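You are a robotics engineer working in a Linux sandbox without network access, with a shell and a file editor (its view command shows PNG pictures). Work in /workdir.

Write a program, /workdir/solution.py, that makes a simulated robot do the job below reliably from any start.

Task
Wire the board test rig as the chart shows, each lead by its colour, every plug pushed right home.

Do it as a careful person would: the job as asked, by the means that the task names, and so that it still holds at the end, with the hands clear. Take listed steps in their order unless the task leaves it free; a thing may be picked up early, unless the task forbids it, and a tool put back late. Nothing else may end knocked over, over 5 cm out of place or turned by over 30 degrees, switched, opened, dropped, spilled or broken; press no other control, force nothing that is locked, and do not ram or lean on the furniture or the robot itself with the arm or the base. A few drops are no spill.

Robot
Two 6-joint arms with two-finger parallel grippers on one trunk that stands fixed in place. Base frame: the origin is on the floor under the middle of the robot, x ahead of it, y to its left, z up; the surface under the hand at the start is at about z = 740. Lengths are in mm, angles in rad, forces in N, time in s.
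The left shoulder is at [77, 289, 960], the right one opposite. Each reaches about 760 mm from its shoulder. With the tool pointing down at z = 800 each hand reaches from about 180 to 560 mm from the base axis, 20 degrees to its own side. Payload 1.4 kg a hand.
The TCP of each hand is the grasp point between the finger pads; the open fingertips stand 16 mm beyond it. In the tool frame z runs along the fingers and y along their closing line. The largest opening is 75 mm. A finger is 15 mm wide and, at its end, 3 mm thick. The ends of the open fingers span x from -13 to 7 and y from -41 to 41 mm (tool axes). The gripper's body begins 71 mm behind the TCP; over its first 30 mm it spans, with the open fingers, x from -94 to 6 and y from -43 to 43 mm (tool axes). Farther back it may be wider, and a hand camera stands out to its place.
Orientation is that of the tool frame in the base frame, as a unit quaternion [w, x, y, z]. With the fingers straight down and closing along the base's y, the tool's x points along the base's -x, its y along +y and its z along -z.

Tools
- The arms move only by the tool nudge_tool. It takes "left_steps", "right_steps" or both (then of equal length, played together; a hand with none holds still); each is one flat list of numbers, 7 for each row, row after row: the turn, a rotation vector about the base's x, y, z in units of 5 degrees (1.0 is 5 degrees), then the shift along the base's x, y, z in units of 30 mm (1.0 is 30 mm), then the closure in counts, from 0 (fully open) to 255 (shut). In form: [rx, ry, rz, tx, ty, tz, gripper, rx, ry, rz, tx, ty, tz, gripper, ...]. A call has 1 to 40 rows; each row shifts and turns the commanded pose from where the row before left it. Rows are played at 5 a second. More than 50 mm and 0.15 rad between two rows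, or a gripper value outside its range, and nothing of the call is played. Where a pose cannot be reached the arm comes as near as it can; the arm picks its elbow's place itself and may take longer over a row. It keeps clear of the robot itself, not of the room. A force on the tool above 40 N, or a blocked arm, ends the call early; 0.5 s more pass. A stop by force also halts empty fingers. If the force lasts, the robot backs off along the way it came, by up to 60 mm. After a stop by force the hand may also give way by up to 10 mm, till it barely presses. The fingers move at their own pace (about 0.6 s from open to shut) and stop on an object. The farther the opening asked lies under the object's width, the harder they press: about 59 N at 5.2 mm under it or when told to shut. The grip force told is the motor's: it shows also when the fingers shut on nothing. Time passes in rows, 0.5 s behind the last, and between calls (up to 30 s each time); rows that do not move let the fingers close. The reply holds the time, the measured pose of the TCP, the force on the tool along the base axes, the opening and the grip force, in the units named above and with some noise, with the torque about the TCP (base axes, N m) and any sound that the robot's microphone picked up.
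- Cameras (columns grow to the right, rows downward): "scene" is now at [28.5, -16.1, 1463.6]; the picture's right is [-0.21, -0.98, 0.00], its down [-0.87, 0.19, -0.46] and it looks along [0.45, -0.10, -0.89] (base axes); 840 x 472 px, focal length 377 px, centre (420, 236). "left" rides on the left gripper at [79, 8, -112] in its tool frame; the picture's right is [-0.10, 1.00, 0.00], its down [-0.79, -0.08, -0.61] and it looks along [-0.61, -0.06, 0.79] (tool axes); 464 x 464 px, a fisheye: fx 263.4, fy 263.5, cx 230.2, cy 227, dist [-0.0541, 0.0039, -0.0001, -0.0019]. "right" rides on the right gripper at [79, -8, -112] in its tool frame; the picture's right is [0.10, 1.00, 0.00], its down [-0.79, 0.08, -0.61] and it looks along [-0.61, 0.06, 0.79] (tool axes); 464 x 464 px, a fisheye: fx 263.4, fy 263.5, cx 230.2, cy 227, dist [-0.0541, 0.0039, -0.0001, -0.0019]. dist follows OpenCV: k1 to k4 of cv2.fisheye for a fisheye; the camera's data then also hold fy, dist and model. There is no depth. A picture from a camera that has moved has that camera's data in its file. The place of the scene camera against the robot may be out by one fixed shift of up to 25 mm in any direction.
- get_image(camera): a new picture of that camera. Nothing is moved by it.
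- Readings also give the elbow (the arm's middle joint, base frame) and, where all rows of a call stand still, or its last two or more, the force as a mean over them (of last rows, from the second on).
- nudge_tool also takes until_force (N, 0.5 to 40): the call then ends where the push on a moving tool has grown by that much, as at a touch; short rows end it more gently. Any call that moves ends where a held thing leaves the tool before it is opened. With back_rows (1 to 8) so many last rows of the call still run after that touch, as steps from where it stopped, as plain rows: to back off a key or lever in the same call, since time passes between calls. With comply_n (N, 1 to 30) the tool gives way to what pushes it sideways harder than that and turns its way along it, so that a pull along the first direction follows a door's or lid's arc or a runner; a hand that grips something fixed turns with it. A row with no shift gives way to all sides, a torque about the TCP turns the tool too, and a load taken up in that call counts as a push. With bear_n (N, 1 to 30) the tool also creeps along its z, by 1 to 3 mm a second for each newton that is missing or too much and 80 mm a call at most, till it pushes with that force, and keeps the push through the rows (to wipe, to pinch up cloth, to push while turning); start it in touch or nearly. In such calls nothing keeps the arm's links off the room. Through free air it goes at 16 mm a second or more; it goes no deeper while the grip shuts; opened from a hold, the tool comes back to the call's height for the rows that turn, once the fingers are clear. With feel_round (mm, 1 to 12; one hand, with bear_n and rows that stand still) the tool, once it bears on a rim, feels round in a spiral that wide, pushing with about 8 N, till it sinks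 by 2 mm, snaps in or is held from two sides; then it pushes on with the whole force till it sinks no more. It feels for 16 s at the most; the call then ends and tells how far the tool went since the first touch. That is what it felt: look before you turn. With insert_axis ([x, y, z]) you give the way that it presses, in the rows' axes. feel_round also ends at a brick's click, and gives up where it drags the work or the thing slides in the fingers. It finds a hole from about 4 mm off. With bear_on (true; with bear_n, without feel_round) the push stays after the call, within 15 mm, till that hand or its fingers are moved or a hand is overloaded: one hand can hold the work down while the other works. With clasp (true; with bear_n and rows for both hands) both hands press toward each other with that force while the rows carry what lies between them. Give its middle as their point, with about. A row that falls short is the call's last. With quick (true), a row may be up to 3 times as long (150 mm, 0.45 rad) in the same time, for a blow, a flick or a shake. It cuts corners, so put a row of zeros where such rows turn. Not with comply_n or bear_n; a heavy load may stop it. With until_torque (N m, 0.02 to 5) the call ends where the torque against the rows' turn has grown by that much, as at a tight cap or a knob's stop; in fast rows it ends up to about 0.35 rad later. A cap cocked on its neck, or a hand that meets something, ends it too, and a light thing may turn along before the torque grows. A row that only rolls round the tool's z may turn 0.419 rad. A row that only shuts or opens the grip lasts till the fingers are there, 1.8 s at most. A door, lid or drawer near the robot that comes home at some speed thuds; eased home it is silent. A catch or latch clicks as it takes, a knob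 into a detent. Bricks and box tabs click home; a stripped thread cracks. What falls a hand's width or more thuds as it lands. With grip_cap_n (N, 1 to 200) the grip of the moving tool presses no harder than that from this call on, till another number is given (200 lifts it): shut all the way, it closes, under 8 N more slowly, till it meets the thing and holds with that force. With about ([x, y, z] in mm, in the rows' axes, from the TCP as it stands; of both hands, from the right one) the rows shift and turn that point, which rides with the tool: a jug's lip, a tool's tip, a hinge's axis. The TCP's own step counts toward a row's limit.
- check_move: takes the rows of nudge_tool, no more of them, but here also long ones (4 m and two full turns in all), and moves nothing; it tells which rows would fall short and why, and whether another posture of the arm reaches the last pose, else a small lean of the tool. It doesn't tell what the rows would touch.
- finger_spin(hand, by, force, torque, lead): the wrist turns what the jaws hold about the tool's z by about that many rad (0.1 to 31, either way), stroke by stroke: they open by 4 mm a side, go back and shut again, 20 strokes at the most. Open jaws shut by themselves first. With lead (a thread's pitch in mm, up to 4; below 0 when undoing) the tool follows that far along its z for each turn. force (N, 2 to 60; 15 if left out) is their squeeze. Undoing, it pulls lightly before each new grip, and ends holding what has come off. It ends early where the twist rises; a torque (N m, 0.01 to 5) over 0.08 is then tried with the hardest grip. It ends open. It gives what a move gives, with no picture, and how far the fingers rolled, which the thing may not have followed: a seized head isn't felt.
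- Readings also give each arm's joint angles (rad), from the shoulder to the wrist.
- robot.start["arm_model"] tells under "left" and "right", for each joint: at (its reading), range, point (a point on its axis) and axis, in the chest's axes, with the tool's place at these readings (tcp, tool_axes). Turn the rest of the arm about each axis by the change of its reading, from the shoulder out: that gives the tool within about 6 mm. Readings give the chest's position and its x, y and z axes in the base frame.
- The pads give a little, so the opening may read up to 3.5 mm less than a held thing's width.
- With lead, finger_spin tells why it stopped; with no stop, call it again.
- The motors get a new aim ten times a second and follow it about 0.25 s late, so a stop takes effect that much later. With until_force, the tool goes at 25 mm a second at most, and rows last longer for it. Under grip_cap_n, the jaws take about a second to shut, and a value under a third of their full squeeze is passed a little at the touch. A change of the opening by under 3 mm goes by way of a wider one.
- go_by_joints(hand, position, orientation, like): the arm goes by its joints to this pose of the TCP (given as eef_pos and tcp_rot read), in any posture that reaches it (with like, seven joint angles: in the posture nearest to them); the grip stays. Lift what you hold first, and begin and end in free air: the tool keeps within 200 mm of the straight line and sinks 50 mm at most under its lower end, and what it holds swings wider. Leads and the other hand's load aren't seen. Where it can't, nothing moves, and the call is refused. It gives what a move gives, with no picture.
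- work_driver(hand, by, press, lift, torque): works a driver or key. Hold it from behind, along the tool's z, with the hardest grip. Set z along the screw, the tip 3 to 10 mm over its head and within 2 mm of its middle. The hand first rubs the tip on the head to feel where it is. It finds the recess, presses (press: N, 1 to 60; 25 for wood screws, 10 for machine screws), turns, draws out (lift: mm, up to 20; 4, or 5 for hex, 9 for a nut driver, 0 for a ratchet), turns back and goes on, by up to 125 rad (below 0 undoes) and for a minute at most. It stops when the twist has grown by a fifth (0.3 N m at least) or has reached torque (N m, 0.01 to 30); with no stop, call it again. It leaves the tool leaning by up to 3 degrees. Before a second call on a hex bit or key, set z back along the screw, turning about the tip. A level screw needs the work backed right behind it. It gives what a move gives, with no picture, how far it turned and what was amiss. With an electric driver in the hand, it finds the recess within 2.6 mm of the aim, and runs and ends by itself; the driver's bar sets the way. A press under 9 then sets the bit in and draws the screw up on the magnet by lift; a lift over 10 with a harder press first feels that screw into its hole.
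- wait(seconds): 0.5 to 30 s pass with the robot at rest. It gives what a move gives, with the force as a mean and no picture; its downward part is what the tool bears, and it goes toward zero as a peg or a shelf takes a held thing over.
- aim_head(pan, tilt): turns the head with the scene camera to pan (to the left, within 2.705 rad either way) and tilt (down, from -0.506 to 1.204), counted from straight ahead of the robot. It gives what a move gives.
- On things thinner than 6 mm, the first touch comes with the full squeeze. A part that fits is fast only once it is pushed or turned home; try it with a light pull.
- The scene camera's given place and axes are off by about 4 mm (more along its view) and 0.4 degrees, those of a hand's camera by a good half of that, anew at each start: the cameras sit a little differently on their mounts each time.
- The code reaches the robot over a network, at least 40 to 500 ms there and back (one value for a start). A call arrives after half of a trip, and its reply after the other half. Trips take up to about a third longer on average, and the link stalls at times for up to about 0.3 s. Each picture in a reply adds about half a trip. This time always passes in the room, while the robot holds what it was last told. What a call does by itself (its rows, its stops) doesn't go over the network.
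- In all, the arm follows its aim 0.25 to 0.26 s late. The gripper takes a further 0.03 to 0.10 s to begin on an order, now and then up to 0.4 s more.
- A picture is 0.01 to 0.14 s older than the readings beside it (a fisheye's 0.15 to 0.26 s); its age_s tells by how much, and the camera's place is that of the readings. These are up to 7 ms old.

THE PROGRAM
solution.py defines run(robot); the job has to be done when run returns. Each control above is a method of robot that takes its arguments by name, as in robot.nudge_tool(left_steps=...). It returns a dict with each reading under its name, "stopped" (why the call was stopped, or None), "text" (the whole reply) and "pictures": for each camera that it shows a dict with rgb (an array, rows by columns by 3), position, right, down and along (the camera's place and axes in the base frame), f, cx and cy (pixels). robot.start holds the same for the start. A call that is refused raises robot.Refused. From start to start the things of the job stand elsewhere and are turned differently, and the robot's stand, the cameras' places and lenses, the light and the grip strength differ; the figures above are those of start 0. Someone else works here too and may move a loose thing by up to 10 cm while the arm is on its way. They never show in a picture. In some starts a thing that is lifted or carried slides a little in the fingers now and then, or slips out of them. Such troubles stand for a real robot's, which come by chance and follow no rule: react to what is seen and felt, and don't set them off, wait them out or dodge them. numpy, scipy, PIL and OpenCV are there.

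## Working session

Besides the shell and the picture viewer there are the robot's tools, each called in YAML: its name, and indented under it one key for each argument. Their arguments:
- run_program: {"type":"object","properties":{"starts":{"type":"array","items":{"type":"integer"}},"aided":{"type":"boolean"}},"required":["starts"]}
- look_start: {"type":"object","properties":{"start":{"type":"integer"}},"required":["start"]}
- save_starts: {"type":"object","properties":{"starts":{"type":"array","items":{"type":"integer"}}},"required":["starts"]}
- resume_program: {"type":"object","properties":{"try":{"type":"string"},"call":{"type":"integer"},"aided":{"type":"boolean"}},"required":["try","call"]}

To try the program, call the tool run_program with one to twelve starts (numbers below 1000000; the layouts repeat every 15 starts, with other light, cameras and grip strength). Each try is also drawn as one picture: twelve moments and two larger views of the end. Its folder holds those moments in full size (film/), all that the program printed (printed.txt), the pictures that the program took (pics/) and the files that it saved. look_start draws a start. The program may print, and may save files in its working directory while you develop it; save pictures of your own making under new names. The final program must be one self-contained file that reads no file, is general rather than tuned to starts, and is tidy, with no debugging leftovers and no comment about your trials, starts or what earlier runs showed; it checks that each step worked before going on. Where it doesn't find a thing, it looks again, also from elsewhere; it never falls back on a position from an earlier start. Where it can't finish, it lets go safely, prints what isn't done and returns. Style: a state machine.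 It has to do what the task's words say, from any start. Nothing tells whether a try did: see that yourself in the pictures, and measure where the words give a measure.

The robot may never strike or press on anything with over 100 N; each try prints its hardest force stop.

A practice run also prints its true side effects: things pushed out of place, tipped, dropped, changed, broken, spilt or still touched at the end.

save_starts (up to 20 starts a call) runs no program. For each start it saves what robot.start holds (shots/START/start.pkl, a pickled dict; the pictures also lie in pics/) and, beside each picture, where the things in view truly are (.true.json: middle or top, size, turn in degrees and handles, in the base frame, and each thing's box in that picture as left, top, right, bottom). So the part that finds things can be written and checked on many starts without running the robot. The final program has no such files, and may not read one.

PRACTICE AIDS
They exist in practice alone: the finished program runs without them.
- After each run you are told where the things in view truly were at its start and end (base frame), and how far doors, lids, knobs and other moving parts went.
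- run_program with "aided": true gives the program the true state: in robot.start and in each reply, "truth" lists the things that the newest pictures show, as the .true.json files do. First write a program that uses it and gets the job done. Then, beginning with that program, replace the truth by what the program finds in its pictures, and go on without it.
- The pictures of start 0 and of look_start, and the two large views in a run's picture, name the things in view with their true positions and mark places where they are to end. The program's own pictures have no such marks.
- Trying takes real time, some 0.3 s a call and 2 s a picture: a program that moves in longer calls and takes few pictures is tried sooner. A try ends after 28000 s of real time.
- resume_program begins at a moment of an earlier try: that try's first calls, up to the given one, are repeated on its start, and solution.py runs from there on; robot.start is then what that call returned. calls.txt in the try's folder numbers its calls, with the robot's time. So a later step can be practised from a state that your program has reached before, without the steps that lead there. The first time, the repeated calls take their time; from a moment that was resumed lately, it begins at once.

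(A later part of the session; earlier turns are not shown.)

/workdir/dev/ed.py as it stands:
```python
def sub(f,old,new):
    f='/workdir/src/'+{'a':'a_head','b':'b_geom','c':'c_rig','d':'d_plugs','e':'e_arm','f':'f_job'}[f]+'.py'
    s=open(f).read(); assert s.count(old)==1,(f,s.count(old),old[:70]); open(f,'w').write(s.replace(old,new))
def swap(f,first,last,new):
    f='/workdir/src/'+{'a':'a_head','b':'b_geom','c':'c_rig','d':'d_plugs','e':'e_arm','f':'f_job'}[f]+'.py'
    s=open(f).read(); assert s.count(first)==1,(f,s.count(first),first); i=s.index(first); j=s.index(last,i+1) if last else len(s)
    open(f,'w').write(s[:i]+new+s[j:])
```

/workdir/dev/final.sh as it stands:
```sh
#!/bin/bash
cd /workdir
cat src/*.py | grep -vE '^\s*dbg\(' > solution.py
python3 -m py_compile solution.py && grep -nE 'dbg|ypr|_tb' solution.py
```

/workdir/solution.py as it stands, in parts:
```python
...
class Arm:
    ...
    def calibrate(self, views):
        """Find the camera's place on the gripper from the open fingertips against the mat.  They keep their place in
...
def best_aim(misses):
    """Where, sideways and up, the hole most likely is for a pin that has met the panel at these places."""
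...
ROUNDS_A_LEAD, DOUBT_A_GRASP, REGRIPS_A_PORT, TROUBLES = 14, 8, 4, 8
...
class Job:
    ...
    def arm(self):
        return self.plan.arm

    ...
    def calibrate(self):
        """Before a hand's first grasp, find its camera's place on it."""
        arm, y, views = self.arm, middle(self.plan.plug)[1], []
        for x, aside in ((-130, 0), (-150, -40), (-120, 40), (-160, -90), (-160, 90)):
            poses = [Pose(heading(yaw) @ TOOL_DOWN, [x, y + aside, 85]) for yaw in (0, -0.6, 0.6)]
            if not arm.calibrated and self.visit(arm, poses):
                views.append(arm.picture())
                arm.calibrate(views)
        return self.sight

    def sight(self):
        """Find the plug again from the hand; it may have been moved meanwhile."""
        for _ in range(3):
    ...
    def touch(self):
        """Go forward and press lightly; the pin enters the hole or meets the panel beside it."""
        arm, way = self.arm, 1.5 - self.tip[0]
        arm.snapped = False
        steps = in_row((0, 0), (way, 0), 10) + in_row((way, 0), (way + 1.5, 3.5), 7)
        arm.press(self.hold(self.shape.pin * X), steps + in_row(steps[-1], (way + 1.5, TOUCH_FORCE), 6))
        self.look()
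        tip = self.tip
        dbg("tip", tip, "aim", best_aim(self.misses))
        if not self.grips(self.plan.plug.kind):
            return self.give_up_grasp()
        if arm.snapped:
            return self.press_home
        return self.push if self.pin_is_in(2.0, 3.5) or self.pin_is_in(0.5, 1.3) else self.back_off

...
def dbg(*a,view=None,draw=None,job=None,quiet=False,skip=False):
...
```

View /workdir/v/a.png

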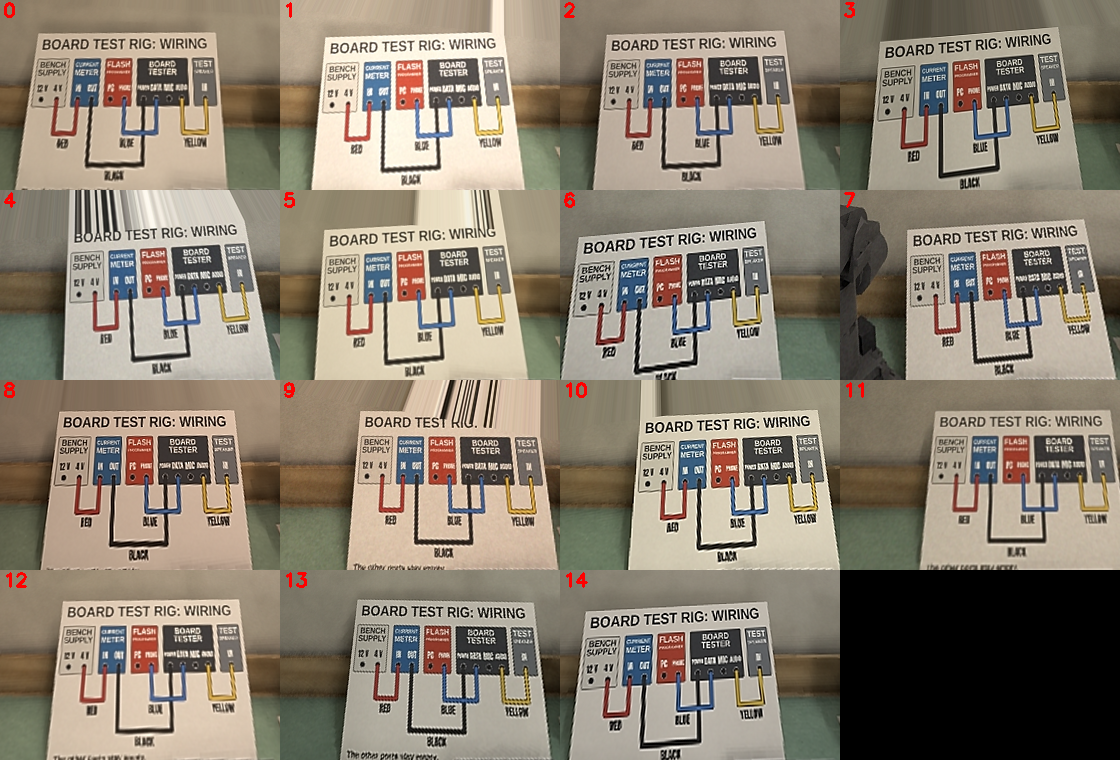

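```bash
cd /workdir; rm -rf dev/src_v7; cp -r src dev/src_v7; dev/final.sh; wc -l solution.py; awk 'length>120{print FILENAME": "FNR": "length}' solution.py; python3 -m pyflakes solution.py 2>&1 | head; python3 - <<'E'
import ast,re,collections
s=open('/workdir/solution.py').read(); t=ast.parse(s)
words=collections.Counter(re.findall(r'[A-Za-z_]\w*',s))
for n in ast.walk(t):
    if isinstance(n,(ast.FunctionDef,ast.ClassDef)) and words[n.name]<2: print('unused def',n.name)
    if isinstance(n,ast.alias) and words[(n.asname or n.name)]<2: print('unused import',n.name)
for n in t.body:
    if isinstance(n,ast.Assign):
        for x in ast.walk(n):
            if isinstance(x,ast.Name) and isinstance(x.ctx,ast.Store) and words[x.id]<2: print('unused const',x.id)
for f in ast.walk(t):
    if isinstance(f,ast.FunctionDef):
        st={x.id for x in ast.walk(f) if isinstance(x,ast.Name) and isinstance(x.ctx,ast.Store)}|{a.arg for a in f.args.args}
        ld={x.id for x in ast.walk(f) if isinstance(x,ast.Name) and isinstance(x.ctx,ast.Load)}
        u=st-ld-{'_','self'}
        if u: print('unused local',f.name,u)
at_s={x.attr for x in ast.walk(t) if isinstance(x,ast.Attribute) and isinstance(x.ctx,ast.Store)}
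at_l={x.attr for x in ast.walk(t) if isinstance(x,ast.Attribute) and isinstance(x.ctx,ast.Load)}
print('attrs never read',at_s-at_l)
E
grep -nE "open\(|pickle|truth|import |print\(" solution.py; grep -niE "start [0-9]|layout|trial|earlier|run [0-9]|debug" solution.py; grep -n "#" solution.py | cut -c1-150
```

```text
1638 solution.py
python3.13: No module named pyflakes
unused def __matmul__
unused def __call__
unused local touch {'tip'}
attrs never read set()
8:from collections import Counter, namedtuple
9:from functools import cache
10:from itertools import islice, product
12:import cv2
13:import numpy as np
14:from scipy import ndimage
15:from scipy.linalg import block_diag
16:from scipy.spatial.transform import Rotation
1105:                print(f"Trouble in {state.__name__}: {trouble}")
1109:        print("Not done: " + ", ".join(missing) if missing else "All leads are plugged in and home.")
23:# ---------------------------------------------------------------- poses and cameras
212:        slopes = np.stack(slopes + [np.ones(len(points))], 1)  # the last unknown: blur widens or thins the outline
224:# ---------------------------------------------------------------- the rig
236:ROW = Box(0, 660, 60, 90, None)  # takes in the dark gaps between the boxes
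359:        slopes = np.stack(slopes + [np.sign(steps.sum(1))], 1)  # the last unknown: bright sides bleed into dark ones
380:        for shift in (0 * Z, Z, Y, -Y):  # the labels above the rings, or one side of a ring, can mislead the fit
425:# ---------------------------------------------------------------- the plugs
484:    if view.fisheye is not None:  # from near, a shadow is as dark as a plug, but it stays green
621:# ---------------------------------------------------------------- the arms
626:WALL_LIMIT = 400.0  # the bench stands in a corner: elbow and wrist stay to the right of this y
627:STIFFNESS = np.array([80e3, 80e3, 80e3, 10e3, 10e3, 10e3])  # of the joints, N mm/rad
628:PLAY = np.array([0.003, 0.007, -0.007, 0.005, 0.005, 0.006])  # how far friction lets each joint trail its aim
629:DYING_SHAKE = (3, -2.7, 2.4, -2.1, 1.8, -1.5, 1.2, -0.9, 0.6, 0)  # leaves each joint in the middle of its play
630:EASING = 1 - np.linspace(7, -2, len(DYING_SHAKE)).clip(0) ** 2 / 64  # the share of a short move made at each shake
721:        self.rig = None  # the rig's pose in the base frame
727:        self.command = self.aim = self.read  # the aim is the command without shake and push
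899:# ---------------------------------------------------------------- grasps
901:WIRING = {  # as the chart shows, in the usual order of work
907:SIDE_ROOM = 8.0  # between each open finger and the plug
908:HOVER = 7.0  # between the pin and the panel while it is aimed
909:CARRY_Z = 56.0  # takes a plug over those that are in
910:SPARES = (1, 0.5, 0)  # how much of the wished-for room is left round the gripper at a port
913:# The pitch leans the gripper back, so that the fingers clear the panels; the pads grip that far behind the front of
914:# the plug's body.  The twist and the roll are those of the hand against the lying plug.
1070:# ---------------------------------------------------------------- the job
1073:FLUSH = {"barrel": 0.6, "jack": 0.4, "usb-a": 1.6, "usb-c": 1.6}  # how far off the panel a plug that is home may seem
1074:AMPLE_ROOM = 12.0  # between a plug and another lead's cable
1076:OVERLOOKS = ((45, 22), (20, 30), (70, 30), (110, 36), (10, 10), (-15, 15))  # how far back, and the pitch in degrees
1077:PAD_SHIFTS = (0, 0, 5, -4)  # tried in turn where a grasp fails
1086:        self.rig = None  # the rig's pose in the base frame
1087:        self.head_to_rig = ORIGIN  # takes the head camera's told pose to its true one in the rig's frame
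1088:        self.taken = {}  # port: colour of the plug in it
1089:        self.latched = set()  # the taken ports whose plug was heard to snap in
1090:        self.home = set()  # the latched ports whose plug is seen to be right home
1094:        self.hold = None  # the held plug's pose in the tool's frame
1111:    # -- helpers
1260:        self.doubt = 0  # grows with each miss, till the plug is laid down and grasped anew
1283:    # -- states
1409:            if narrow:  # slide down the plug's sides, to keep off a lead that runs beside it
1446:        drawn = arm.pose.shifted(14 * Z - 22 * way + (0 if aside is None else aside))  # out from under any cable
1509:        self.doubt += 1 if tip[0] < 4 else 4  # a pin that seems to be in the panel isn't held as was thought
```

```bash
cd /workdir/dev; python3 - <<'E'
from ed import *
sub('f','''        tip = self.tip
        dbg("tip", tip, "aim", best_aim(self.misses))
''','''        dbg("tip", self.tip, "aim", best_aim(self.misses))
''')
sub('f','''                arm.calibrate(views)
        return self.sight
''','''                arm.calibrate(views)
        if not arm.calibrated:
            self.rounds[self.colour] += 1
        return self.sight if self.rounds[self.colour] <= ROUNDS_A_LEAD else self.next_lead
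''')
E
cd ..; dev/final.sh; rm -rf dev/src_v7; cp -r src dev/src_v7; cp solution.py dev/final_v7.txt; awk 'length>120' solution.py; grep -n -A13 '"""Before a hand' solution.py; tail -5 solution.py; md5sum solution.py
```

```text
1338:        """Before a hand's first grasp, find its camera's place on it."""
1339-        arm, y, views = self.arm, middle(self.plan.plug)[1], []
1340-        for x, aside in ((-130, 0), (-150, -40), (-120, 40), (-160, -90), (-160, 90)):
1341-            poses = [Pose(heading(yaw) @ TOOL_DOWN, [x, y + aside, 85]) for yaw in (0, -0.6, 0.6)]
1342-            if not arm.calibrated and self.visit(arm, poses):
1343-                views.append(arm.picture())
1344-                arm.calibrate(views)
1345-        if not arm.calibrated:
1346-            self.rounds[self.colour] += 1
1347-        return self.sight if self.rounds[self.colour] <= ROUNDS_A_LEAD else self.next_lead
1348-
1349-    def sight(self):
1350-        """Find the plug again from the hand; it may have been moved meanwhile."""
1351-        for _ in range(3):
        return None


def run(robot):
    Job(robot).run()
6e0390f28a02c63101d466cbdee71c11  solution.py
```

run_program:
  starts: [211,212,213,214,215,216,217,218,219,220,221,222]

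```text
start 211: the program ran to its end; ended at 434 s after 343 calls; force stops 0; side effects: none; picture: runs/036_start211/film.png
truly, at the start (base frame, mm): red lead middle [295.0, 143.0, 743.0]; red plug middle [389.0, 145.0, 746.0], turned -106.0 degrees; red plug middle [373.0, 91.0, 746.0], turned -106.0 degrees; black lead middle [324.0, -20.0, 743.0]; black plug middle [404.0, 28.0, 746.0], turned -76.0 degrees; black plug middle [418.0, -26.0, 746.0], turned -76.0 degrees; blue lead middle [325.0, -112.0, 742.0]; blue plug middle [417.0, -94.0, 744.0], turned -97.0 degrees; blue plug middle [409.0, -149.0, 744.0], turned -97.0 degrees; yellow lead middle [355.0, -274.0, 743.0]; yellow plug middle [447.0, -248.0, 745.0], turned -91.0 degrees; yellow plug middle [446.0, -304.0, 745.0], turned -91.0 degrees; orange back cover middle [416.0, -550.0, 768.0], turned -90.0 degrees; rugged phone middle [435.0, -550.0, 759.0], turned -90.0 degrees
truly, at the end (base frame, mm): red lead middle [413.0, 163.0, 760.0]; red plug middle [501.0, 200.0, 770.0], turned -90.0 degrees; red plug middle [501.0, 125.0, 771.0], turned -91.0 degrees; black lead middle [425.0, -19.0, 763.0]; black plug middle [500.0, 75.0, 771.0], turned -90.0 degrees; black plug middle [500.0, -112.0, 771.0], turned -90.0 degrees; blue lead middle [415.0, -100.0, 757.0]; blue plug middle [500.0, -43.0, 770.0], turned -90.0 degrees; blue plug middle [499.0, -158.0, 770.0], turned -91.0 degrees; yellow lead middle [414.0, -293.0, 757.0]; yellow plug middle [503.0, -250.0, 770.0], turned -90.0 degrees; yellow plug middle [503.0, -335.0, 770.0], turned -90.0 degrees; orange back cover middle [416.0, -550.0, 768.0], turned -90.0 degrees; rugged phone middle [435.0, -550.0,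 759.0], turned -90.0 degrees; burnt port board middle [365.0, -690.0, 756.0], turned -90.0 degrees; board rest middle [365.0, -690.0, 746.0], turned -90.0 degrees
All leads are plugged in and home.

start 212: the program ran to its end; ended at 491 s after 353 calls; force stops 0; side effects: none; picture: runs/036_start212/film.png
truly, at the start (base frame, mm): red lead middle [314.0, 102.0, 743.0]; red plug middle [405.0, 121.0, 746.0], turned -96.0 degrees; red plug middle [400.0, 66.0, 746.0], turned -96.0 degrees; black lead middle [314.0, -30.0, 743.0]; black plug middle [392.0, 21.0, 746.0], turned -73.0 degrees; black plug middle [408.0, -32.0, 746.0], turned -73.0 degrees; blue lead middle [379.0, -148.0, 742.0]; blue plug middle [468.0, -120.0, 744.0], turned -90.0 degrees; blue plug middle [466.0, -176.0, 744.0], turned -90.0 degrees; yellow lead middle [317.0, -294.0, 743.0]; yellow plug middle [394.0, -237.0, 745.0], turned -71.0 degrees; yellow plug middle [412.0, -290.0, 745.0], turned -71.0 degrees; orange back cover middle [416.0, -550.0, 768.0], turned -90.0 degrees; rugged phone middle [435.0, -550.0, 759.0], turned -90.0 degrees
truly, at the end (base frame, mm): red lead middle [413.0, 163.0, 757.0]; red plug middle [501.0, 200.0, 770.0], turned -90.0 degrees; red plug middle [501.0, 125.0, 770.0], turned -90.0 degrees; black lead middle [425.0, -20.0, 763.0]; black plug middle [501.0, 75.0, 771.0], turned -89.0 degrees; black plug middle [500.0, -112.0, 771.0], turned -90.0 degrees; blue lead middle [415.0, -100.0, 757.0]; blue plug middle [500.0, -43.0, 770.0], turned -90.0 degrees; blue plug middle [499.0, -158.0, 770.0], turned -91.0 degrees; yellow lead middle [413.0, -292.0, 758.0]; yellow plug middle [503.0, -250.0, 770.0], turned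 -90.0 degrees; yellow plug middle [503.0, -335.0, 770.0], turned -90.0 degrees; orange back cover middle [416.0, -550.0, 768.0], turned -90.0 degrees; rugged phone middle [435.0, -550.0, 759.0], turned -90.0 degrees; burnt port board middle [365.0, -690.0, 756.0], turned -90.0 degrees; board rest middle [365.0, -690.0, 746.0], turned -90.0 degrees
All leads are plugged in and home.

start 213: the program ran to its end; ended at 423 s after 375 calls; force stops 0; side effects: none; picture: runs/036_start213/film.png
truly, at the start (base frame, mm): red lead middle [289.0, 172.0, 743.0]; red plug middle [382.0, 205.0, 746.0], turned -82.0 degrees; red plug middle [373.0, 148.0, 746.0], turned -88.0 degrees; black lead middle [317.0, 117.0, 744.0]; black plug middle [403.0, 84.0, 746.0], turned -127.0 degrees; black plug middle [374.0, 43.0, 746.0], turned -127.0 degrees; blue lead middle [285.0, -135.0, 742.0]; blue plug middle [359.0, -90.0, 744.0], turned -81.0 degrees; blue plug middle [382.0, -139.0, 744.0], turned -81.0 degrees; yellow lead middle [271.0, -183.0, 745.0]; yellow plug middle [363.0, -199.0, 746.0], turned -115.0 degrees; yellow plug middle [346.0, -241.0, 745.0], turned -113.0 degrees; orange back cover middle [366.0, -500.0, 768.0], turned -90.0 degrees; rugged phone middle [385.0, -500.0, 759.0], turned -90.0 degrees
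truly, at the end (base frame, mm): red lead middle [385.0, 174.0, 758.0]; red plug middle [451.0, 250.0, 770.0], turned -89.0 degrees; red plug middle [451.0, 174.0, 770.0], turned -89.0 degrees; black lead middle [377.0, 39.0, 761.0]; black plug middle [451.0, 125.0, 771.0], turned -89.0 degrees; black plug middle [451.0, -62.0, 770.0], turned -92.0 degrees; blue lead middle [365.0, -50.0, 756.0]; blue plug middle [450.0, 7.0, 770.0], turned -89.0 degrees; blue plug middle [449.0, -108.0, 770.0], turned -91.0 degrees; yellow lead middle [364.0, -242.0, 758.0]; yellow plug middle [453.0, -200.0, 770.0], turned -90.0 degrees; yellow plug middle [453.0, -285.0, 770.0], turned -90.0 degrees; orange back cover middle [366.0, -500.0, 768.0], turned -90.0 degrees; rugged phone middle [385.0, -500.0, 759.0], turned -90.0 degrees; burnt port board middle [315.0, -640.0, 756.0], turned -90.0 degrees; board rest middle [315.0, -640.0, 746.0], turned -90.0 degrees
All leads are plugged in and home.

start 214: the program ran to its end; ended at 564 s after 463 calls; force stops 2, the hardest at 40 N; side effects: none; picture: runs/036_start214/film.png
truly, at the start (base frame, mm): red lead middle [238.0, 123.0, 743.0]; red plug middle [332.0, 126.0, 746.0], turned -106.0 degrees; red plug middle [317.0, 72.0, 746.0], turned -106.0 degrees; black lead middle [313.0, 18.0, 743.0]; black plug middle [401.0, 48.0, 746.0], turned -88.0 degrees; black plug middle [403.0, -8.0, 746.0], turned -88.0 degrees; blue lead middle [250.0, -99.0, 742.0]; blue plug middle [342.0, -81.0, 744.0], turned -97.0 degrees; blue plug middle [334.0, -136.0, 744.0], turned -97.0 degrees; yellow lead middle [305.0, -170.0, 743.0]; yellow plug middle [400.0, -166.0, 745.0], turned -105.0 degrees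; yellow plug middle [386.0, -220.0, 745.0], turned -105.0 degrees
truly, at the end (base frame, mm): red lead middle [363.0, 163.0, 759.0]; red plug middle [451.0, 200.0, 770.0], turned -91.0 degrees; red plug middle [451.0, 125.0, 771.0], turned -91.0 degrees; black lead middle [375.0, -19.0, 763.0]; black plug middle [450.0, 75.0, 771.0], turned -90.0 degrees; black plug middle [450.0, -112.0, 771.0], turned -91.0 degrees; blue lead middle [365.0, -100.0, 758.0]; blue plug middle [450.0, -43.0, 770.0], turned -89.0 degrees; blue plug middle [449.0, -157.0, 770.0], turned -92.0 degrees; yellow lead middle [363.0, -292.0, 758.0]; yellow plug middle [453.0, -250.0, 770.0], turned -90.0 degrees; yellow plug middle [453.0, -335.0, 770.0], turned -91.0 degrees; orange back cover middle [366.0, -550.0, 768.0], turned -90.0 degrees; rugged phone middle [385.0, -550.0, 759.0], turned -90.0 degrees; burnt port board middle [315.0, -690.0, 756.0], turned -90.0 degrees; board rest middle [315.0, -690.0, 746.0], turned -90.0 degrees
All leads are plugged in and home.

start 215: the program ran to its end; ended at 490 s after 363 calls; force stops 0; side effects: none; picture: runs/036_start215/film.png
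truly, at the start (base frame, mm): red lead middle [307.0, 138.0, 743.0]; red plug middle [399.0, 155.0, 746.0], turned -97.0 degrees; red plug middle [392.0, 100.0, 746.0], turned -97.0 degrees; black lead middle [310.0, 36.0, 743.0]; black plug middle [403.0, 41.0, 746.0], turned -104.0 degrees; black plug middle [389.0, -14.0, 746.0], turned -104.0 degrees; blue lead middle [315.0, -69.0, 742.0]; blue plug middle [405.0, -92.0, 744.0], turned -122.0 degrees; blue plug middle [375.0, -139.0, 744.0], turned -122.0 degrees; yellow lead middle [360.0, -222.0, 743.0]; yellow plug middle [450.0, -189.0, 745.0], turned -87.0 degrees; yellow plug middle [453.0, -245.0, 745.0], turned -87.0 degrees; orange back cover middle [416.0, -550.0, 768.0], turned -90.0 degrees; rugged phone middle [435.0, -550.0, 759.0], turned -90.0 degrees
truly, at the end (base frame, mm): red lead middle [413.0, 163.0, 758.0]; red plug middle [501.0, 200.0, 770.0], turned -90.0 degrees; red plug middle [501.0, 125.0, 770.0], turned -91.0 degrees; black lead middle [425.0, -19.0, 763.0]; black plug middle [501.0, 75.0, 771.0], turned -90.0 degrees; black plug middle [500.0, -112.0, 770.0], turned -91.0 degrees; blue lead middle [415.0, -100.0, 757.0]; blue plug middle [500.0, -44.0, 770.0], turned -89.0 degrees; blue plug middle [499.0, -158.0, 770.0], turned -91.0 degrees; yellow lead middle [414.0, -293.0, 758.0]; yellow plug middle [503.0, -250.0, 770.0], turned -90.0 degrees; yellow plug middle [503.0, -335.0, 770.0], turned -90.0 degrees; orange back cover middle [416.0, -550.0, 768.0], turned -90.0 degrees; rugged phone middle [435.0, -550.0, 759.0], turned -90.0 degrees; burnt port board middle [365.0, -690.0, 756.0], turned -90.0 degrees; board rest middle [365.0, -690.0, 746.0], turned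 -90.0 degrees
All leads are plugged in and home.

start 216: the program ran to its end; ended at 529 s after 353 calls; force stops 0; side effects: none; picture: runs/036_start216/film.png
truly, at the start (base frame, mm): red lead middle [284.0, 253.0, 743.0]; red plug middle [375.0, 229.0, 746.0], turned -122.0 degrees; red plug middle [345.0, 181.0, 746.0], turned -122.0 degrees; black lead middle [313.0, 109.0, 743.0]; black plug middle [405.0, 127.0, 746.0], turned -96.0 degrees; black plug middle [399.0, 71.0, 746.0], turned -96.0 degrees; blue lead middle [373.0, 35.0, 742.0]; blue plug middle [463.0, 59.0, 744.0], turned -92.0 degrees; blue plug middle [460.0, 3.0, 744.0], turned -92.0 degrees; yellow lead middle [340.0, -70.0, 743.0]; yellow plug middle [436.0, -67.0, 745.0], turned -105.0 degrees; yellow plug middle [421.0, -121.0, 745.0], turned -105.0 degrees
truly, at the end (base frame, mm): red lead middle [413.0, 263.0, 758.0]; red plug middle [501.0, 300.0, 770.0], turned -90.0 degrees; red plug middle [501.0, 225.0, 770.0], turned -90.0 degrees; black lead middle [425.0, 82.0, 763.0]; black plug middle [500.0, 175.0, 771.0], turned -90.0 degrees; black plug middle [500.0, -11.0, 771.0], turned -92.0 degrees; blue lead middle [415.0, 0.0, 758.0]; blue plug middle [500.0, 57.0, 770.0], turned -89.0 degrees; blue plug middle [499.0, -58.0, 770.0], turned -91.0 degrees; yellow lead middle [414.0, -193.0, 758.0]; yellow plug middle [503.0, -150.0, 770.0], turned -89.0 degrees; yellow plug middle [503.0, -235.0, 770.0], turned -90.0 degrees; orange back cover middle [416.0, -450.0, 768.0], turned -90.0 degrees; burnt port board middle [365.0, -590.0, 756.0], turned -90.0 degrees; rugged phone middle [435.0, -450.0, 759.0], turned -90.0 degrees; board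 rest middle [365.0, -590.0, 746.0], turned -90.0 degrees
All leads are plugged in and home.

start 217: the program ran to its end; ended at 468 s after 514 calls; force stops 0; side effects: none; picture: runs/036_start217/film.png
truly, at the start (base frame, mm): red lead middle [275.0, 345.0, 743.0]; red plug middle [297.0, 436.0, 746.0], turned -31.0 degrees; red plug middle [345.0, 407.0, 746.0], turned -31.0 degrees; black lead middle [290.0, 204.0, 743.0]; black plug middle [328.0, 290.0, 746.0], turned -41.0 degrees; black plug middle [370.0, 253.0, 746.0], turned -41.0 degrees; blue lead middle [429.0, 136.0, 742.0]; blue plug middle [450.0, 227.0, 744.0], turned -30.0 degrees; blue plug middle [498.0, 198.0, 744.0], turned -30.0 degrees; yellow lead middle [599.0, 30.0, 743.0]; yellow plug middle [623.0, 122.0, 745.0], turned -32.0 degrees; yellow plug middle [670.0, 93.0, 745.0], turned -32.0 degrees; wiring chart middle [691.0, 510.0, 873.0], turned -39.0 degrees; orange back cover middle [754.0, -95.0, 768.0], turned -45.0 degrees; burnt port board middle [817.0, -230.0, 756.0], turned -45.0 degrees; board rest middle [817.0, -230.0, 746.0], turned -45.0 degrees
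truly, at the end (base frame, mm): red lead middle [247.0, 407.0, 760.0]; red plug middle [284.0, 495.0, 771.0], turned -44.0 degrees; red plug middle [336.0, 442.0, 771.0], turned -46.0 degrees; black lead middle [385.0, 287.0, 762.0]; black plug middle [371.0, 407.0, 771.0], turned -45.0 degrees; black plug middle [504.0, 275.0, 771.0], turned -46.0 degrees; blue lead middle [435.0, 223.0, 757.0]; blue plug middle [455.0, 324.0, 770.0], turned -45.0 degrees; blue plug middle [535.0, 241.0, 770.0], turned -45.0 degrees; yellow lead middle [569.0, 86.0, 758.0]; yellow plug middle [603.0, 179.0, 770.0], turned -45.0 degrees; yellow plug middle [663.0, 119.0, 770.0], turned -46.0 degrees
All leads are plugged in and home.

start 218: the program ran to its end; ended at 490 s after 371 calls; force stops 0; side effects: none; picture: runs/036_start218/film.png
truly, at the start (base frame, mm): red lead middle [259.0, 142.0, 743.0]; red plug middle [335.0, 198.0, 746.0], turned -71.0 degrees; red plug middle [352.0, 145.0, 746.0], turned -71.0 degrees; black lead middle [223.0, 27.0, 743.0]; black plug middle [310.0, 56.0, 746.0], turned -90.0 degrees; black plug middle [315.0, -7.0, 746.0], turned -95.0 degrees; blue lead middle [335.0, -18.0, 742.0]; blue plug middle [422.0, 15.0, 744.0], turned -88.0 degrees; blue plug middle [425.0, -41.0, 744.0], turned -87.0 degrees; yellow lead middle [305.0, -229.0, 743.0]; yellow plug middle [392.0, -190.0, 745.0], turned -83.0 degrees; yellow plug middle [399.0, -246.0, 745.0], turned -83.0 degrees; orange back cover middle [366.0, -500.0, 768.0], turned -90.0 degrees; rugged phone middle [385.0, -500.0, 759.0], turned -90.0 degrees
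truly, at the end (base frame, mm): red lead middle [363.0, 213.0, 758.0]; red plug middle [451.0, 250.0, 770.0], turned -90.0 degrees; red plug middle [451.0, 175.0, 770.0], turned -90.0 degrees; black lead middle [375.0, 30.0, 763.0]; black plug middle [450.0, 124.0, 771.0], turned -88.0 degrees; black plug middle [450.0, -62.0, 770.0], turned -91.0 degrees; blue lead middle [365.0, -50.0, 757.0]; blue plug middle [450.0, 7.0, 770.0], turned -89.0 degrees; blue plug middle [449.0, -108.0, 770.0], turned -92.0 degrees; yellow lead middle [364.0, -242.0, 758.0]; yellow plug middle [453.0, -200.0, 770.0], turned -90.0 degrees; yellow plug middle [453.0, -285.0, 770.0], turned -90.0 degrees; orange back cover middle [366.0, -500.0, 768.0], turned -90.0 degrees; rugged phone middle [385.0, -500.0, 759.0], turned -90.0 degrees; burnt port board middle [315.0, -640.0, 756.0], turned -90.0 degrees; board rest middle [315.0, -640.0, 746.0], turned -90.0 degrees
All leads are plugged in and home.

start 219: the program ran to its end; ended at 498 s after 356 calls; force stops 0; side effects: none; picture: runs/036_start219/film.png
truly, at the start (base frame, mm): red lead middle [388.0, 78.0, 743.0]; red plug middle [449.0, 142.0, 746.0], turned -53.0 degrees; red plug middle [483.0, 97.0, 746.0], turned -53.0 degrees; black lead middle [288.0, 22.0, 743.0]; black plug middle [381.0, 32.0, 746.0], turned -101.0 degrees; black plug middle [371.0, -23.0, 746.0], turned -100.0 degrees; blue lead middle [363.0, -129.0, 742.0]; blue plug middle [439.0, -75.0, 744.0], turned -72.0 degrees; blue plug middle [455.0, -128.0, 744.0], turned -72.0 degrees; yellow lead middle [310.0, -269.0, 743.0]; yellow plug middle [402.0, -242.0, 745.0], turned -91.0 degrees; yellow plug middle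 [401.0, -298.0, 745.0], turned -91.0 degrees; orange back cover middle [416.0, -550.0, 768.0], turned -90.0 degrees; rugged phone middle [435.0, -550.0, 759.0], turned -90.0 degrees
truly, at the end (base frame, mm): red lead middle [414.0, 175.0, 761.0]; red plug middle [501.0, 200.0, 770.0], turned -91.0 degrees; red plug middle [501.0, 125.0, 770.0], turned -91.0 degrees; black lead middle [425.0, -20.0, 763.0]; black plug middle [501.0, 74.0, 771.0], turned -88.0 degrees; black plug middle [500.0, -112.0, 771.0], turned -90.0 degrees; blue lead middle [415.0, -100.0, 757.0]; blue plug middle [500.0, -43.0, 770.0], turned -89.0 degrees; blue plug middle [499.0, -158.0, 770.0], turned -91.0 degrees; yellow lead middle [414.0, -292.0, 757.0]; yellow plug middle [503.0, -250.0, 770.0], turned -90.0 degrees; yellow plug middle [503.0, -335.0, 770.0], turned -90.0 degrees; orange back cover middle [416.0, -550.0, 768.0], turned -90.0 degrees; rugged phone middle [435.0, -550.0, 759.0], turned -90.0 degrees; burnt port board middle [365.0, -690.0, 756.0], turned -90.0 degrees; board rest middle [365.0, -690.0, 746.0], turned -90.0 degrees
All leads are plugged in and home.

start 220: the program ran to its end; ended at 542 s after 357 calls; force stops 0; side effects: none; picture: runs/036_start220/film.png
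truly, at the start (base frame, mm): red lead middle [242.0, 183.0, 742.0]; red plug middle [332.0, 210.0, 746.0], turned -91.0 degrees; red plug middle [331.0, 154.0, 746.0], turned -91.0 degrees; black lead middle [370.0, 118.0, 743.0]; black plug middle [467.0, 121.0, 746.0], turned -114.0 degrees; black plug middle [445.0, 70.0, 746.0], turned -114.0 degrees; blue lead middle [333.0, 5.0, 742.0]; blue plug middle [424.0, 26.0, 744.0], turned -95.0 degrees; blue plug middle [418.0, -30.0, 744.0], turned -95.0 degrees; yellow lead middle [365.0, -136.0, 743.0]; yellow plug middle [436.0, -72.0, 745.0], turned -65.0 degrees; yellow plug middle [460.0, -122.0, 745.0], turned -65.0 degrees; orange back cover middle [416.0, -450.0, 768.0], turned -90.0 degrees; burnt port board middle [365.0, -590.0, 756.0], turned -90.0 degrees; rugged phone middle [435.0, -450.0, 759.0], turned -90.0 degrees; board rest middle [365.0, -590.0, 746.0], turned -90.0 degrees
truly, at the end (base frame, mm): red lead middle [413.0, 263.0, 758.0]; red plug middle [501.0, 300.0, 770.0], turned -90.0 degrees; red plug middle [501.0, 225.0, 770.0], turned -91.0 degrees; black lead middle [425.0, 79.0, 763.0]; black plug middle [501.0, 175.0, 771.0], turned -90.0 degrees; black plug middle [501.0, -11.0, 770.0], turned -91.0 degrees; blue lead middle [415.0, 0.0, 756.0]; blue plug middle [500.0, 57.0, 769.0], turned -90.0 degrees; blue plug middle [499.0, -58.0, 770.0], turned -91.0 degrees; yellow lead middle [414.0, -193.0, 758.0]; yellow plug middle [503.0, -150.0, 770.0], turned -90.0 degrees; yellow plug middle [503.0, -235.0, 770.0], turned -90.0 degrees; orange back cover middle [416.0, -450.0, 768.0], turned -90.0 degrees; burnt port board middle [365.0, -590.0, 756.0], turned -90.0 degrees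; rugged phone middle [435.0, -450.0, 759.0], turned -90.0 degrees; board rest middle [365.0, -590.0, 746.0], turned -90.0 degrees
All leads are plugged in and home.

start 221: the program ran to its end; ended at 507 s after 383 calls; force stops 0; side effects: none; picture: runs/036_start221/film.png
truly, at the start (base frame, mm): red lead middle [360.0, 196.0, 743.0]; red plug middle [451.0, 215.0, 746.0], turned -96.0 degrees; red plug middle [446.0, 159.0, 746.0], turned -96.0 degrees; black lead middle [361.0, 86.0, 743.0]; black plug middle [450.0, 115.0, 746.0], turned -89.0 degrees; black plug middle [451.0, 59.0, 746.0], turned -89.0 degrees; blue lead middle [370.0, -8.0, 742.0]; blue plug middle [462.0, 12.0, 744.0], turned -95.0 degrees; blue plug middle [455.0, -43.0, 744.0], turned -95.0 degrees; yellow lead middle [301.0, -110.0, 743.0]; yellow plug middle [383.0, -62.0, 745.0], turned -77.0 degrees; yellow plug middle [396.0, -117.0, 745.0], turned -77.0 degrees
truly, at the end (base frame, mm): red lead middle [413.0, 262.0, 759.0]; red plug middle [501.0, 300.0, 770.0], turned -90.0 degrees; red plug middle [501.0, 225.0, 771.0], turned -90.0 degrees; black lead middle [425.0, 81.0, 760.0]; black plug middle [500.0, 174.0, 770.0], turned -88.0 degrees; black plug middle [500.0, -11.0, 769.0], turned -92.0 degrees; blue lead middle [416.0, 0.0, 757.0]; blue plug middle [500.0, 57.0, 770.0], turned -90.0 degrees; blue plug middle [499.0, -58.0, 770.0], turned -90.0 degrees; yellow lead middle [414.0, -193.0, 757.0]; yellow plug middle [503.0, -150.0, 770.0], turned -90.0 degrees; yellow plug middle [503.0, -235.0, 770.0], turned -90.0 degrees; orange back cover middle [416.0, -450.0, 768.0], turned -90.0 degrees; burnt port board middle [365.0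, -590.0, 756.0], turned -90.0 degrees; rugged phone middle [435.0, -450.0, 759.0], turned -90.0 degrees; board rest middle [365.0, -590.0, 746.0], turned -90.0 degrees
All leads are plugged in and home.

start 222: the program ran to its end; ended at 536 s after 371 calls; force stops 0; side effects: none; picture: runs/036_start222/film.png
truly, at the start (base frame, mm): red lead middle [342.0, 159.0, 743.0]; red plug middle [435.0, 173.0, 746.0], turned -99.0 degrees; red plug middle [426.0, 118.0, 746.0], turned -99.0 degrees; black lead middle [275.0, 36.0, 743.0]; black plug middle [363.0, 69.0, 746.0], turned -87.0 degrees; black plug middle [365.0, 12.0, 746.0], turned -88.0 degrees; blue lead middle [380.0, 47.0, 742.0]; blue plug middle [472.0, 64.0, 744.0], turned -98.0 degrees; blue plug middle [463.0, 8.0, 744.0], turned -98.0 degrees; yellow lead middle [366.0, -133.0, 743.0]; yellow plug middle [459.0, -114.0, 745.0], turned -95.0 degrees; yellow plug middle [454.0, -169.0, 745.0], turned -95.0 degrees
truly, at the end (base frame, mm): red lead middle [413.0, 212.0, 759.0]; red plug middle [501.0, 250.0, 770.0], turned -90.0 degrees; red plug middle [501.0, 175.0, 771.0], turned -90.0 degrees; black lead middle [425.0, 32.0, 761.0]; black plug middle [500.0, 124.0, 770.0], turned -89.0 degrees; black plug middle [501.0, -62.0, 771.0], turned -92.0 degrees; blue lead middle [415.0, -50.0, 760.0]; blue plug middle [500.0, 7.0, 770.0], turned -90.0 degrees; blue plug middle [499.0, -108.0, 770.0], turned -91.0 degrees; yellow lead middle [414.0, -243.0, 758.0]; yellow plug middle [503.0, -200.0, 770.0], turned -90.0 degrees; yellow plug middle [503.0, -285.0, 770.0], turned -90.0 degrees; orange back cover middle [416.0, -500.0, 768.0], turned -90.0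 degrees; rugged phone middle [435.0, -500.0, 759.0], turned -90.0 degrees; burnt port board middle [365.0, -640.0, 756.0], turned -90.0 degrees; board rest middle [365.0, -640.0, 746.0], turned -90.0 degrees
All leads are plugged in and home.
```

```bash
cd /workdir; md5sum solution.py; ls runs/036_start214 runs/036_start214/pics | head -20; head -3 runs/036_start214/calls.txt | cut -c1-250; grep -niE "force|thud|leant|left the|slip" runs/036_start214/calls.txt | cut -c1-260 | head; echo; grep -ciE "thud|slip|left the" runs/036*/calls.txt; cat runs/036*/printed.txt | sort | uniq -c
```

```text
6e0390f28a02c63101d466cbdee71c11  solution.py
runs/036_start214:
calls.txt
film
film.png
pics
printed.txt
solution.py

runs/036_start214/pics:
000_left.json
000_left.png
000_right.json
000_right.png
000_scene.json
000_scene.png
003_scene.json
003_scene.png
005_scene.json
005_scene.png
010_left.json
1 2.0 s nudge_tool
2 3.8 s nudge_tool
3 4.0 s get_image

runs/036_start211/calls.txt:0
runs/036_start212/calls.txt:0
runs/036_start213/calls.txt:0
runs/036_start214/calls.txt:0
runs/036_start215/calls.txt:0
runs/036_start216/calls.txt:0
runs/036_start217/calls.txt:0
runs/036_start218/calls.txt:0
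runs/036_start219/calls.txt:0
runs/036_start220/calls.txt:0
runs/036_start221/calls.txt:0
runs/036_start222/calls.txt:0
     12 All leads are plugged in and home.
```

View /workdir/runs/036_start214/film.png

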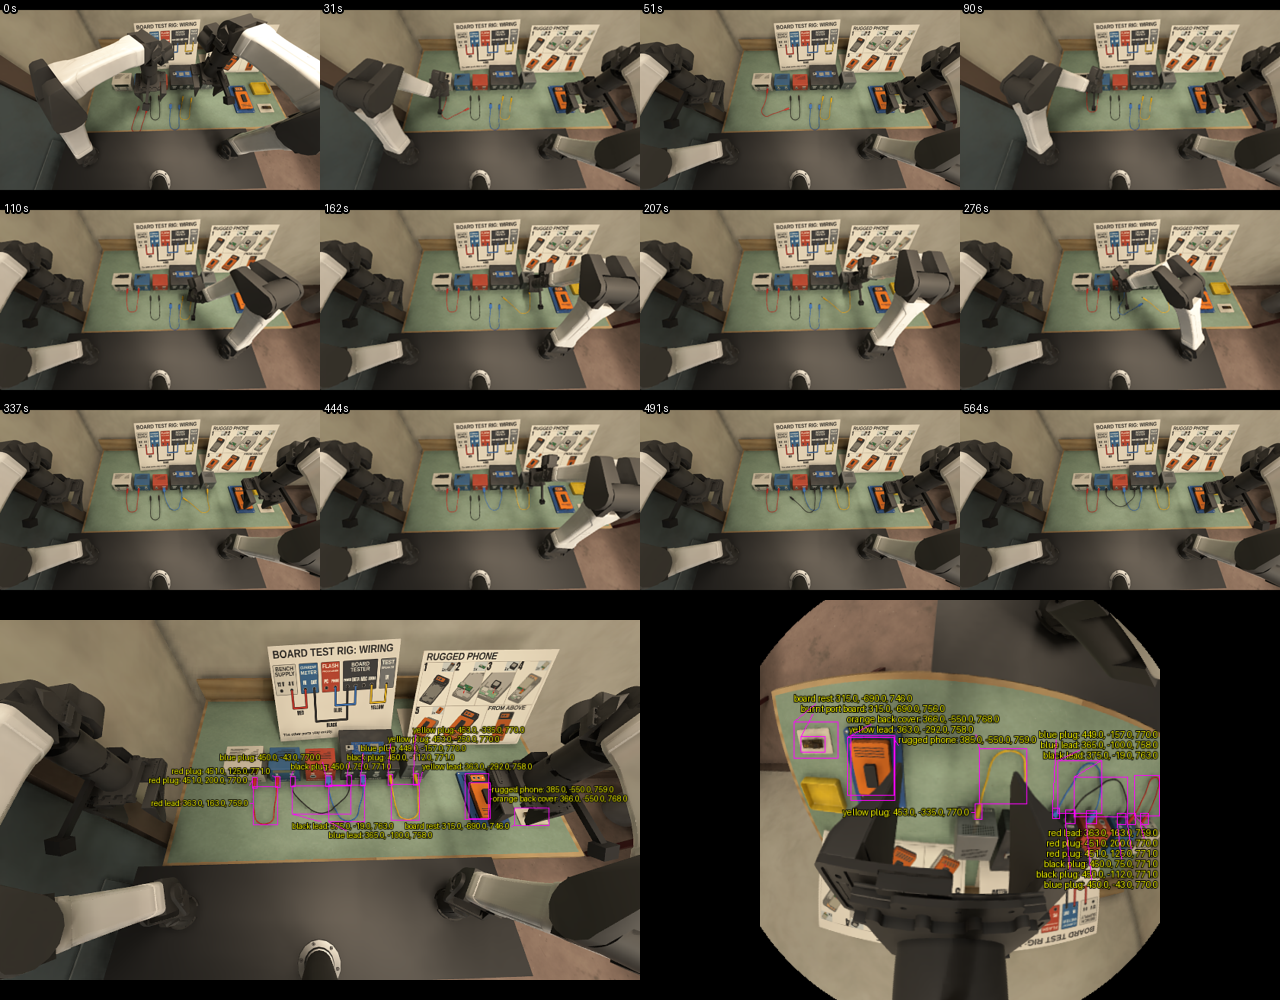

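```bash
cd /workdir/runs/036_start214; python3 - <<'E'
import cv2,glob,numpy as np,re
T={int(l.split()[0]):float(l.split()[1]) for l in open('calls.txt') if l.strip()}
P=[(int(p.split('/')[1][:3]),p) for p in sorted(glob.glob('pics/*.png'))]
P=[(n,p) for n,p in P if n in T and 335<T[n]<492]
print(len(P),[(n,p[9],round(T[n])) for n,p in P])
H=[(n,p) for n,p in P if 'scene' not in p]
idx=np.linspace(0,len(H)-1,20).round().astype(int)
ims=[]
for i in idx:
    n,p=H[i]; im=cv2.resize(cv2.imread(p)[::-1,::-1][90:410,72:392],(260,260)); cv2.putText(im,f'{n} {T[n]:.0f}s {p[9]}',(3,14),0,.5,(255,255,255),1,cv2.LINE_AA); ims.append(im)
cv2.imwrite('/workdir/v/a.png',np.vstack([np.hstack(ims[i:i+5]) for i in range(0,20,5)]))
E
```

```text
44 [(267, 'r', 338), (269, 'r', 338), (271, 'r', 340), (273, 'r', 341), (277, 'r', 346), (281, 'r', 352), (283, 'r', 355), (285, 'r', 358), (287, 'r', 361), (290, 'r', 363), (296, 'r', 368), (299, 's', 374), (304, 'r', 379), (308, 'r', 390), (310, 'r', 393), (312, 'r', 396), (314, 'r', 399), (317, 'r', 400), (319, 'r', 402), (321, 'r', 403), (323, 'r', 405), (326, 'r', 408), (330, 'r', 415), (332, 'r', 416), (335, 'r', 418), (337, 'r', 418), (339, 'r', 420), (341, 'r', 423), (348, 'r', 435), (351, 's', 441), (356, 'r', 447), (360, 'r', 448), (362, 'r', 452), (365, 'r', 455), (367, 'r', 458), (369, 'r', 460), (372, 'r', 462), (376, 'r', 464), (379, 'r', 468), (381, 'r', 471), (383, 'r', 476), (385, 'r', 481), (392, 'r', 491), (395, 's', 492)]
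```

View /workdir/v/a.png

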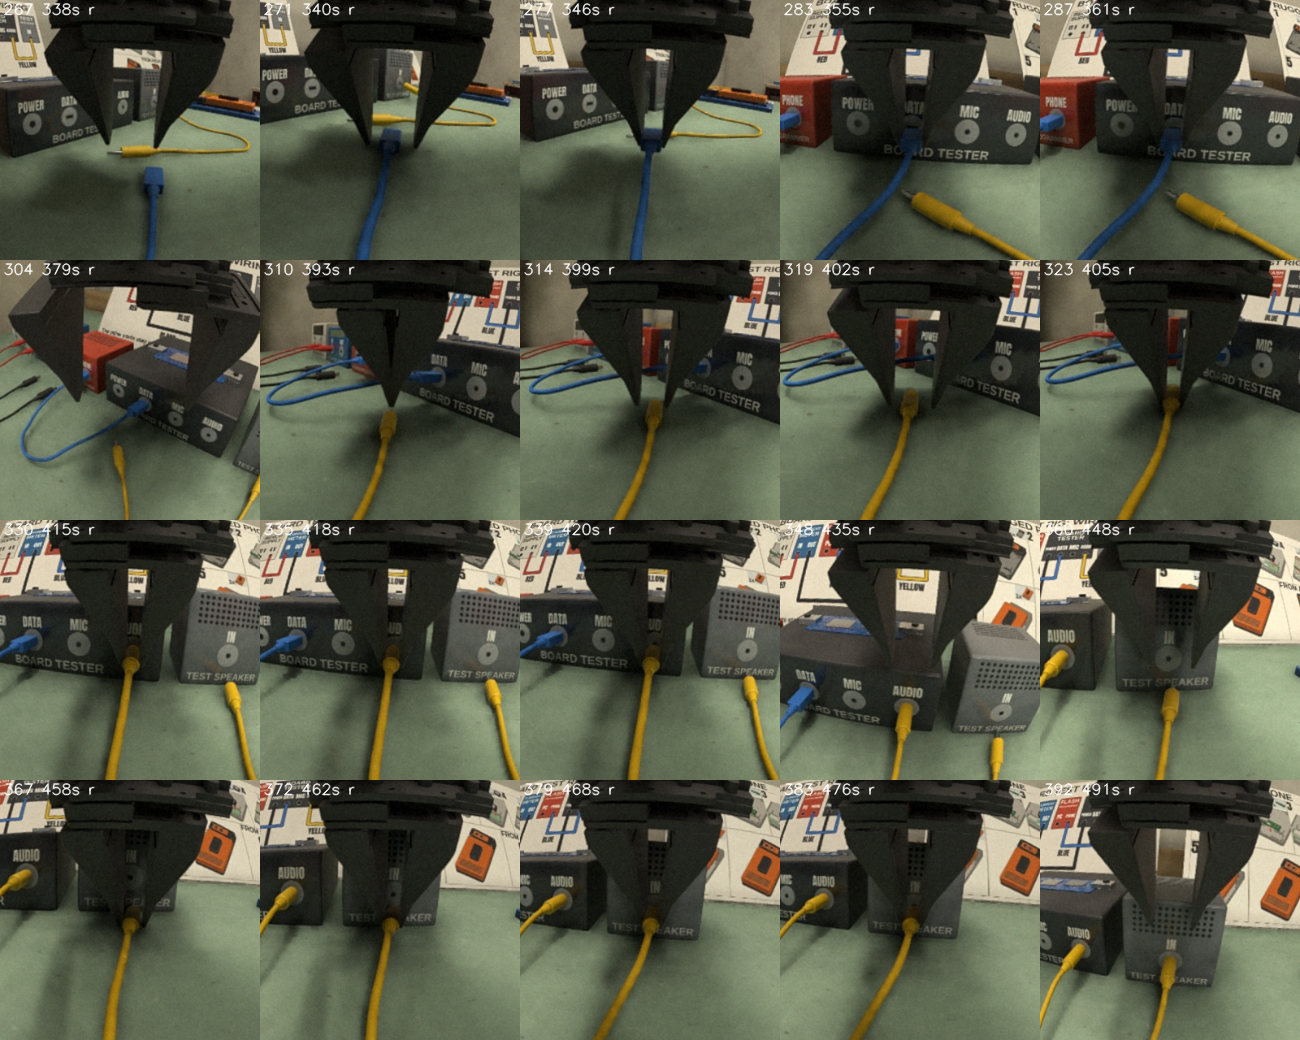

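```bash
cd /workdir/runs/036_start214; python3 - <<'E'
import cv2,glob,numpy as np,re
T={int(l.split()[0]):float(l.split()[1]) for l in open('calls.txt') if l.strip()}
P=[(int(p.split('/')[1][:3]),p) for p in sorted(glob.glob('pics/*.png'))]
P=[(n,p) for n,p in P if n in T and 100<T[n]<280]
print(len(P),' '.join(f'{n}{p[9]}' for n,p in P))
H=[(n,p) for n,p in P if 'scene' not in p]
idx=np.linspace(0,len(H)-1,30).round().astype(int)
ims=[]
for i in idx:
    n,p=H[i]; im=cv2.resize((255*(cv2.imread(p)[::-1,::-1][150:370,122:342]/255)**.7).astype('u1'),(220,220)); cv2.putText(im,f'{n} {T[n]:.0f}s {p[9]}',(3,14),0,.5,(255,255,255),1,cv2.LINE_AA); ims.append(im)
cv2.imwrite('/workdir/v/a.png',np.vstack([np.hstack(ims[i:i+6]) for i in range(0,30,6)]))
E
```

```text
45 93l 97s 102r 107r 111r 114r 116r 118r 122r 126r 129r 131r 134r 136r 138r 141r 143r 145r 148r 150r 152r 154r 157r 159r 161r 164r 166r 168r 170r 173r 175r 177r 180r 182r 184r 187r 189r 191r 195r 198r 201r 203r 205r 212s 217r
```

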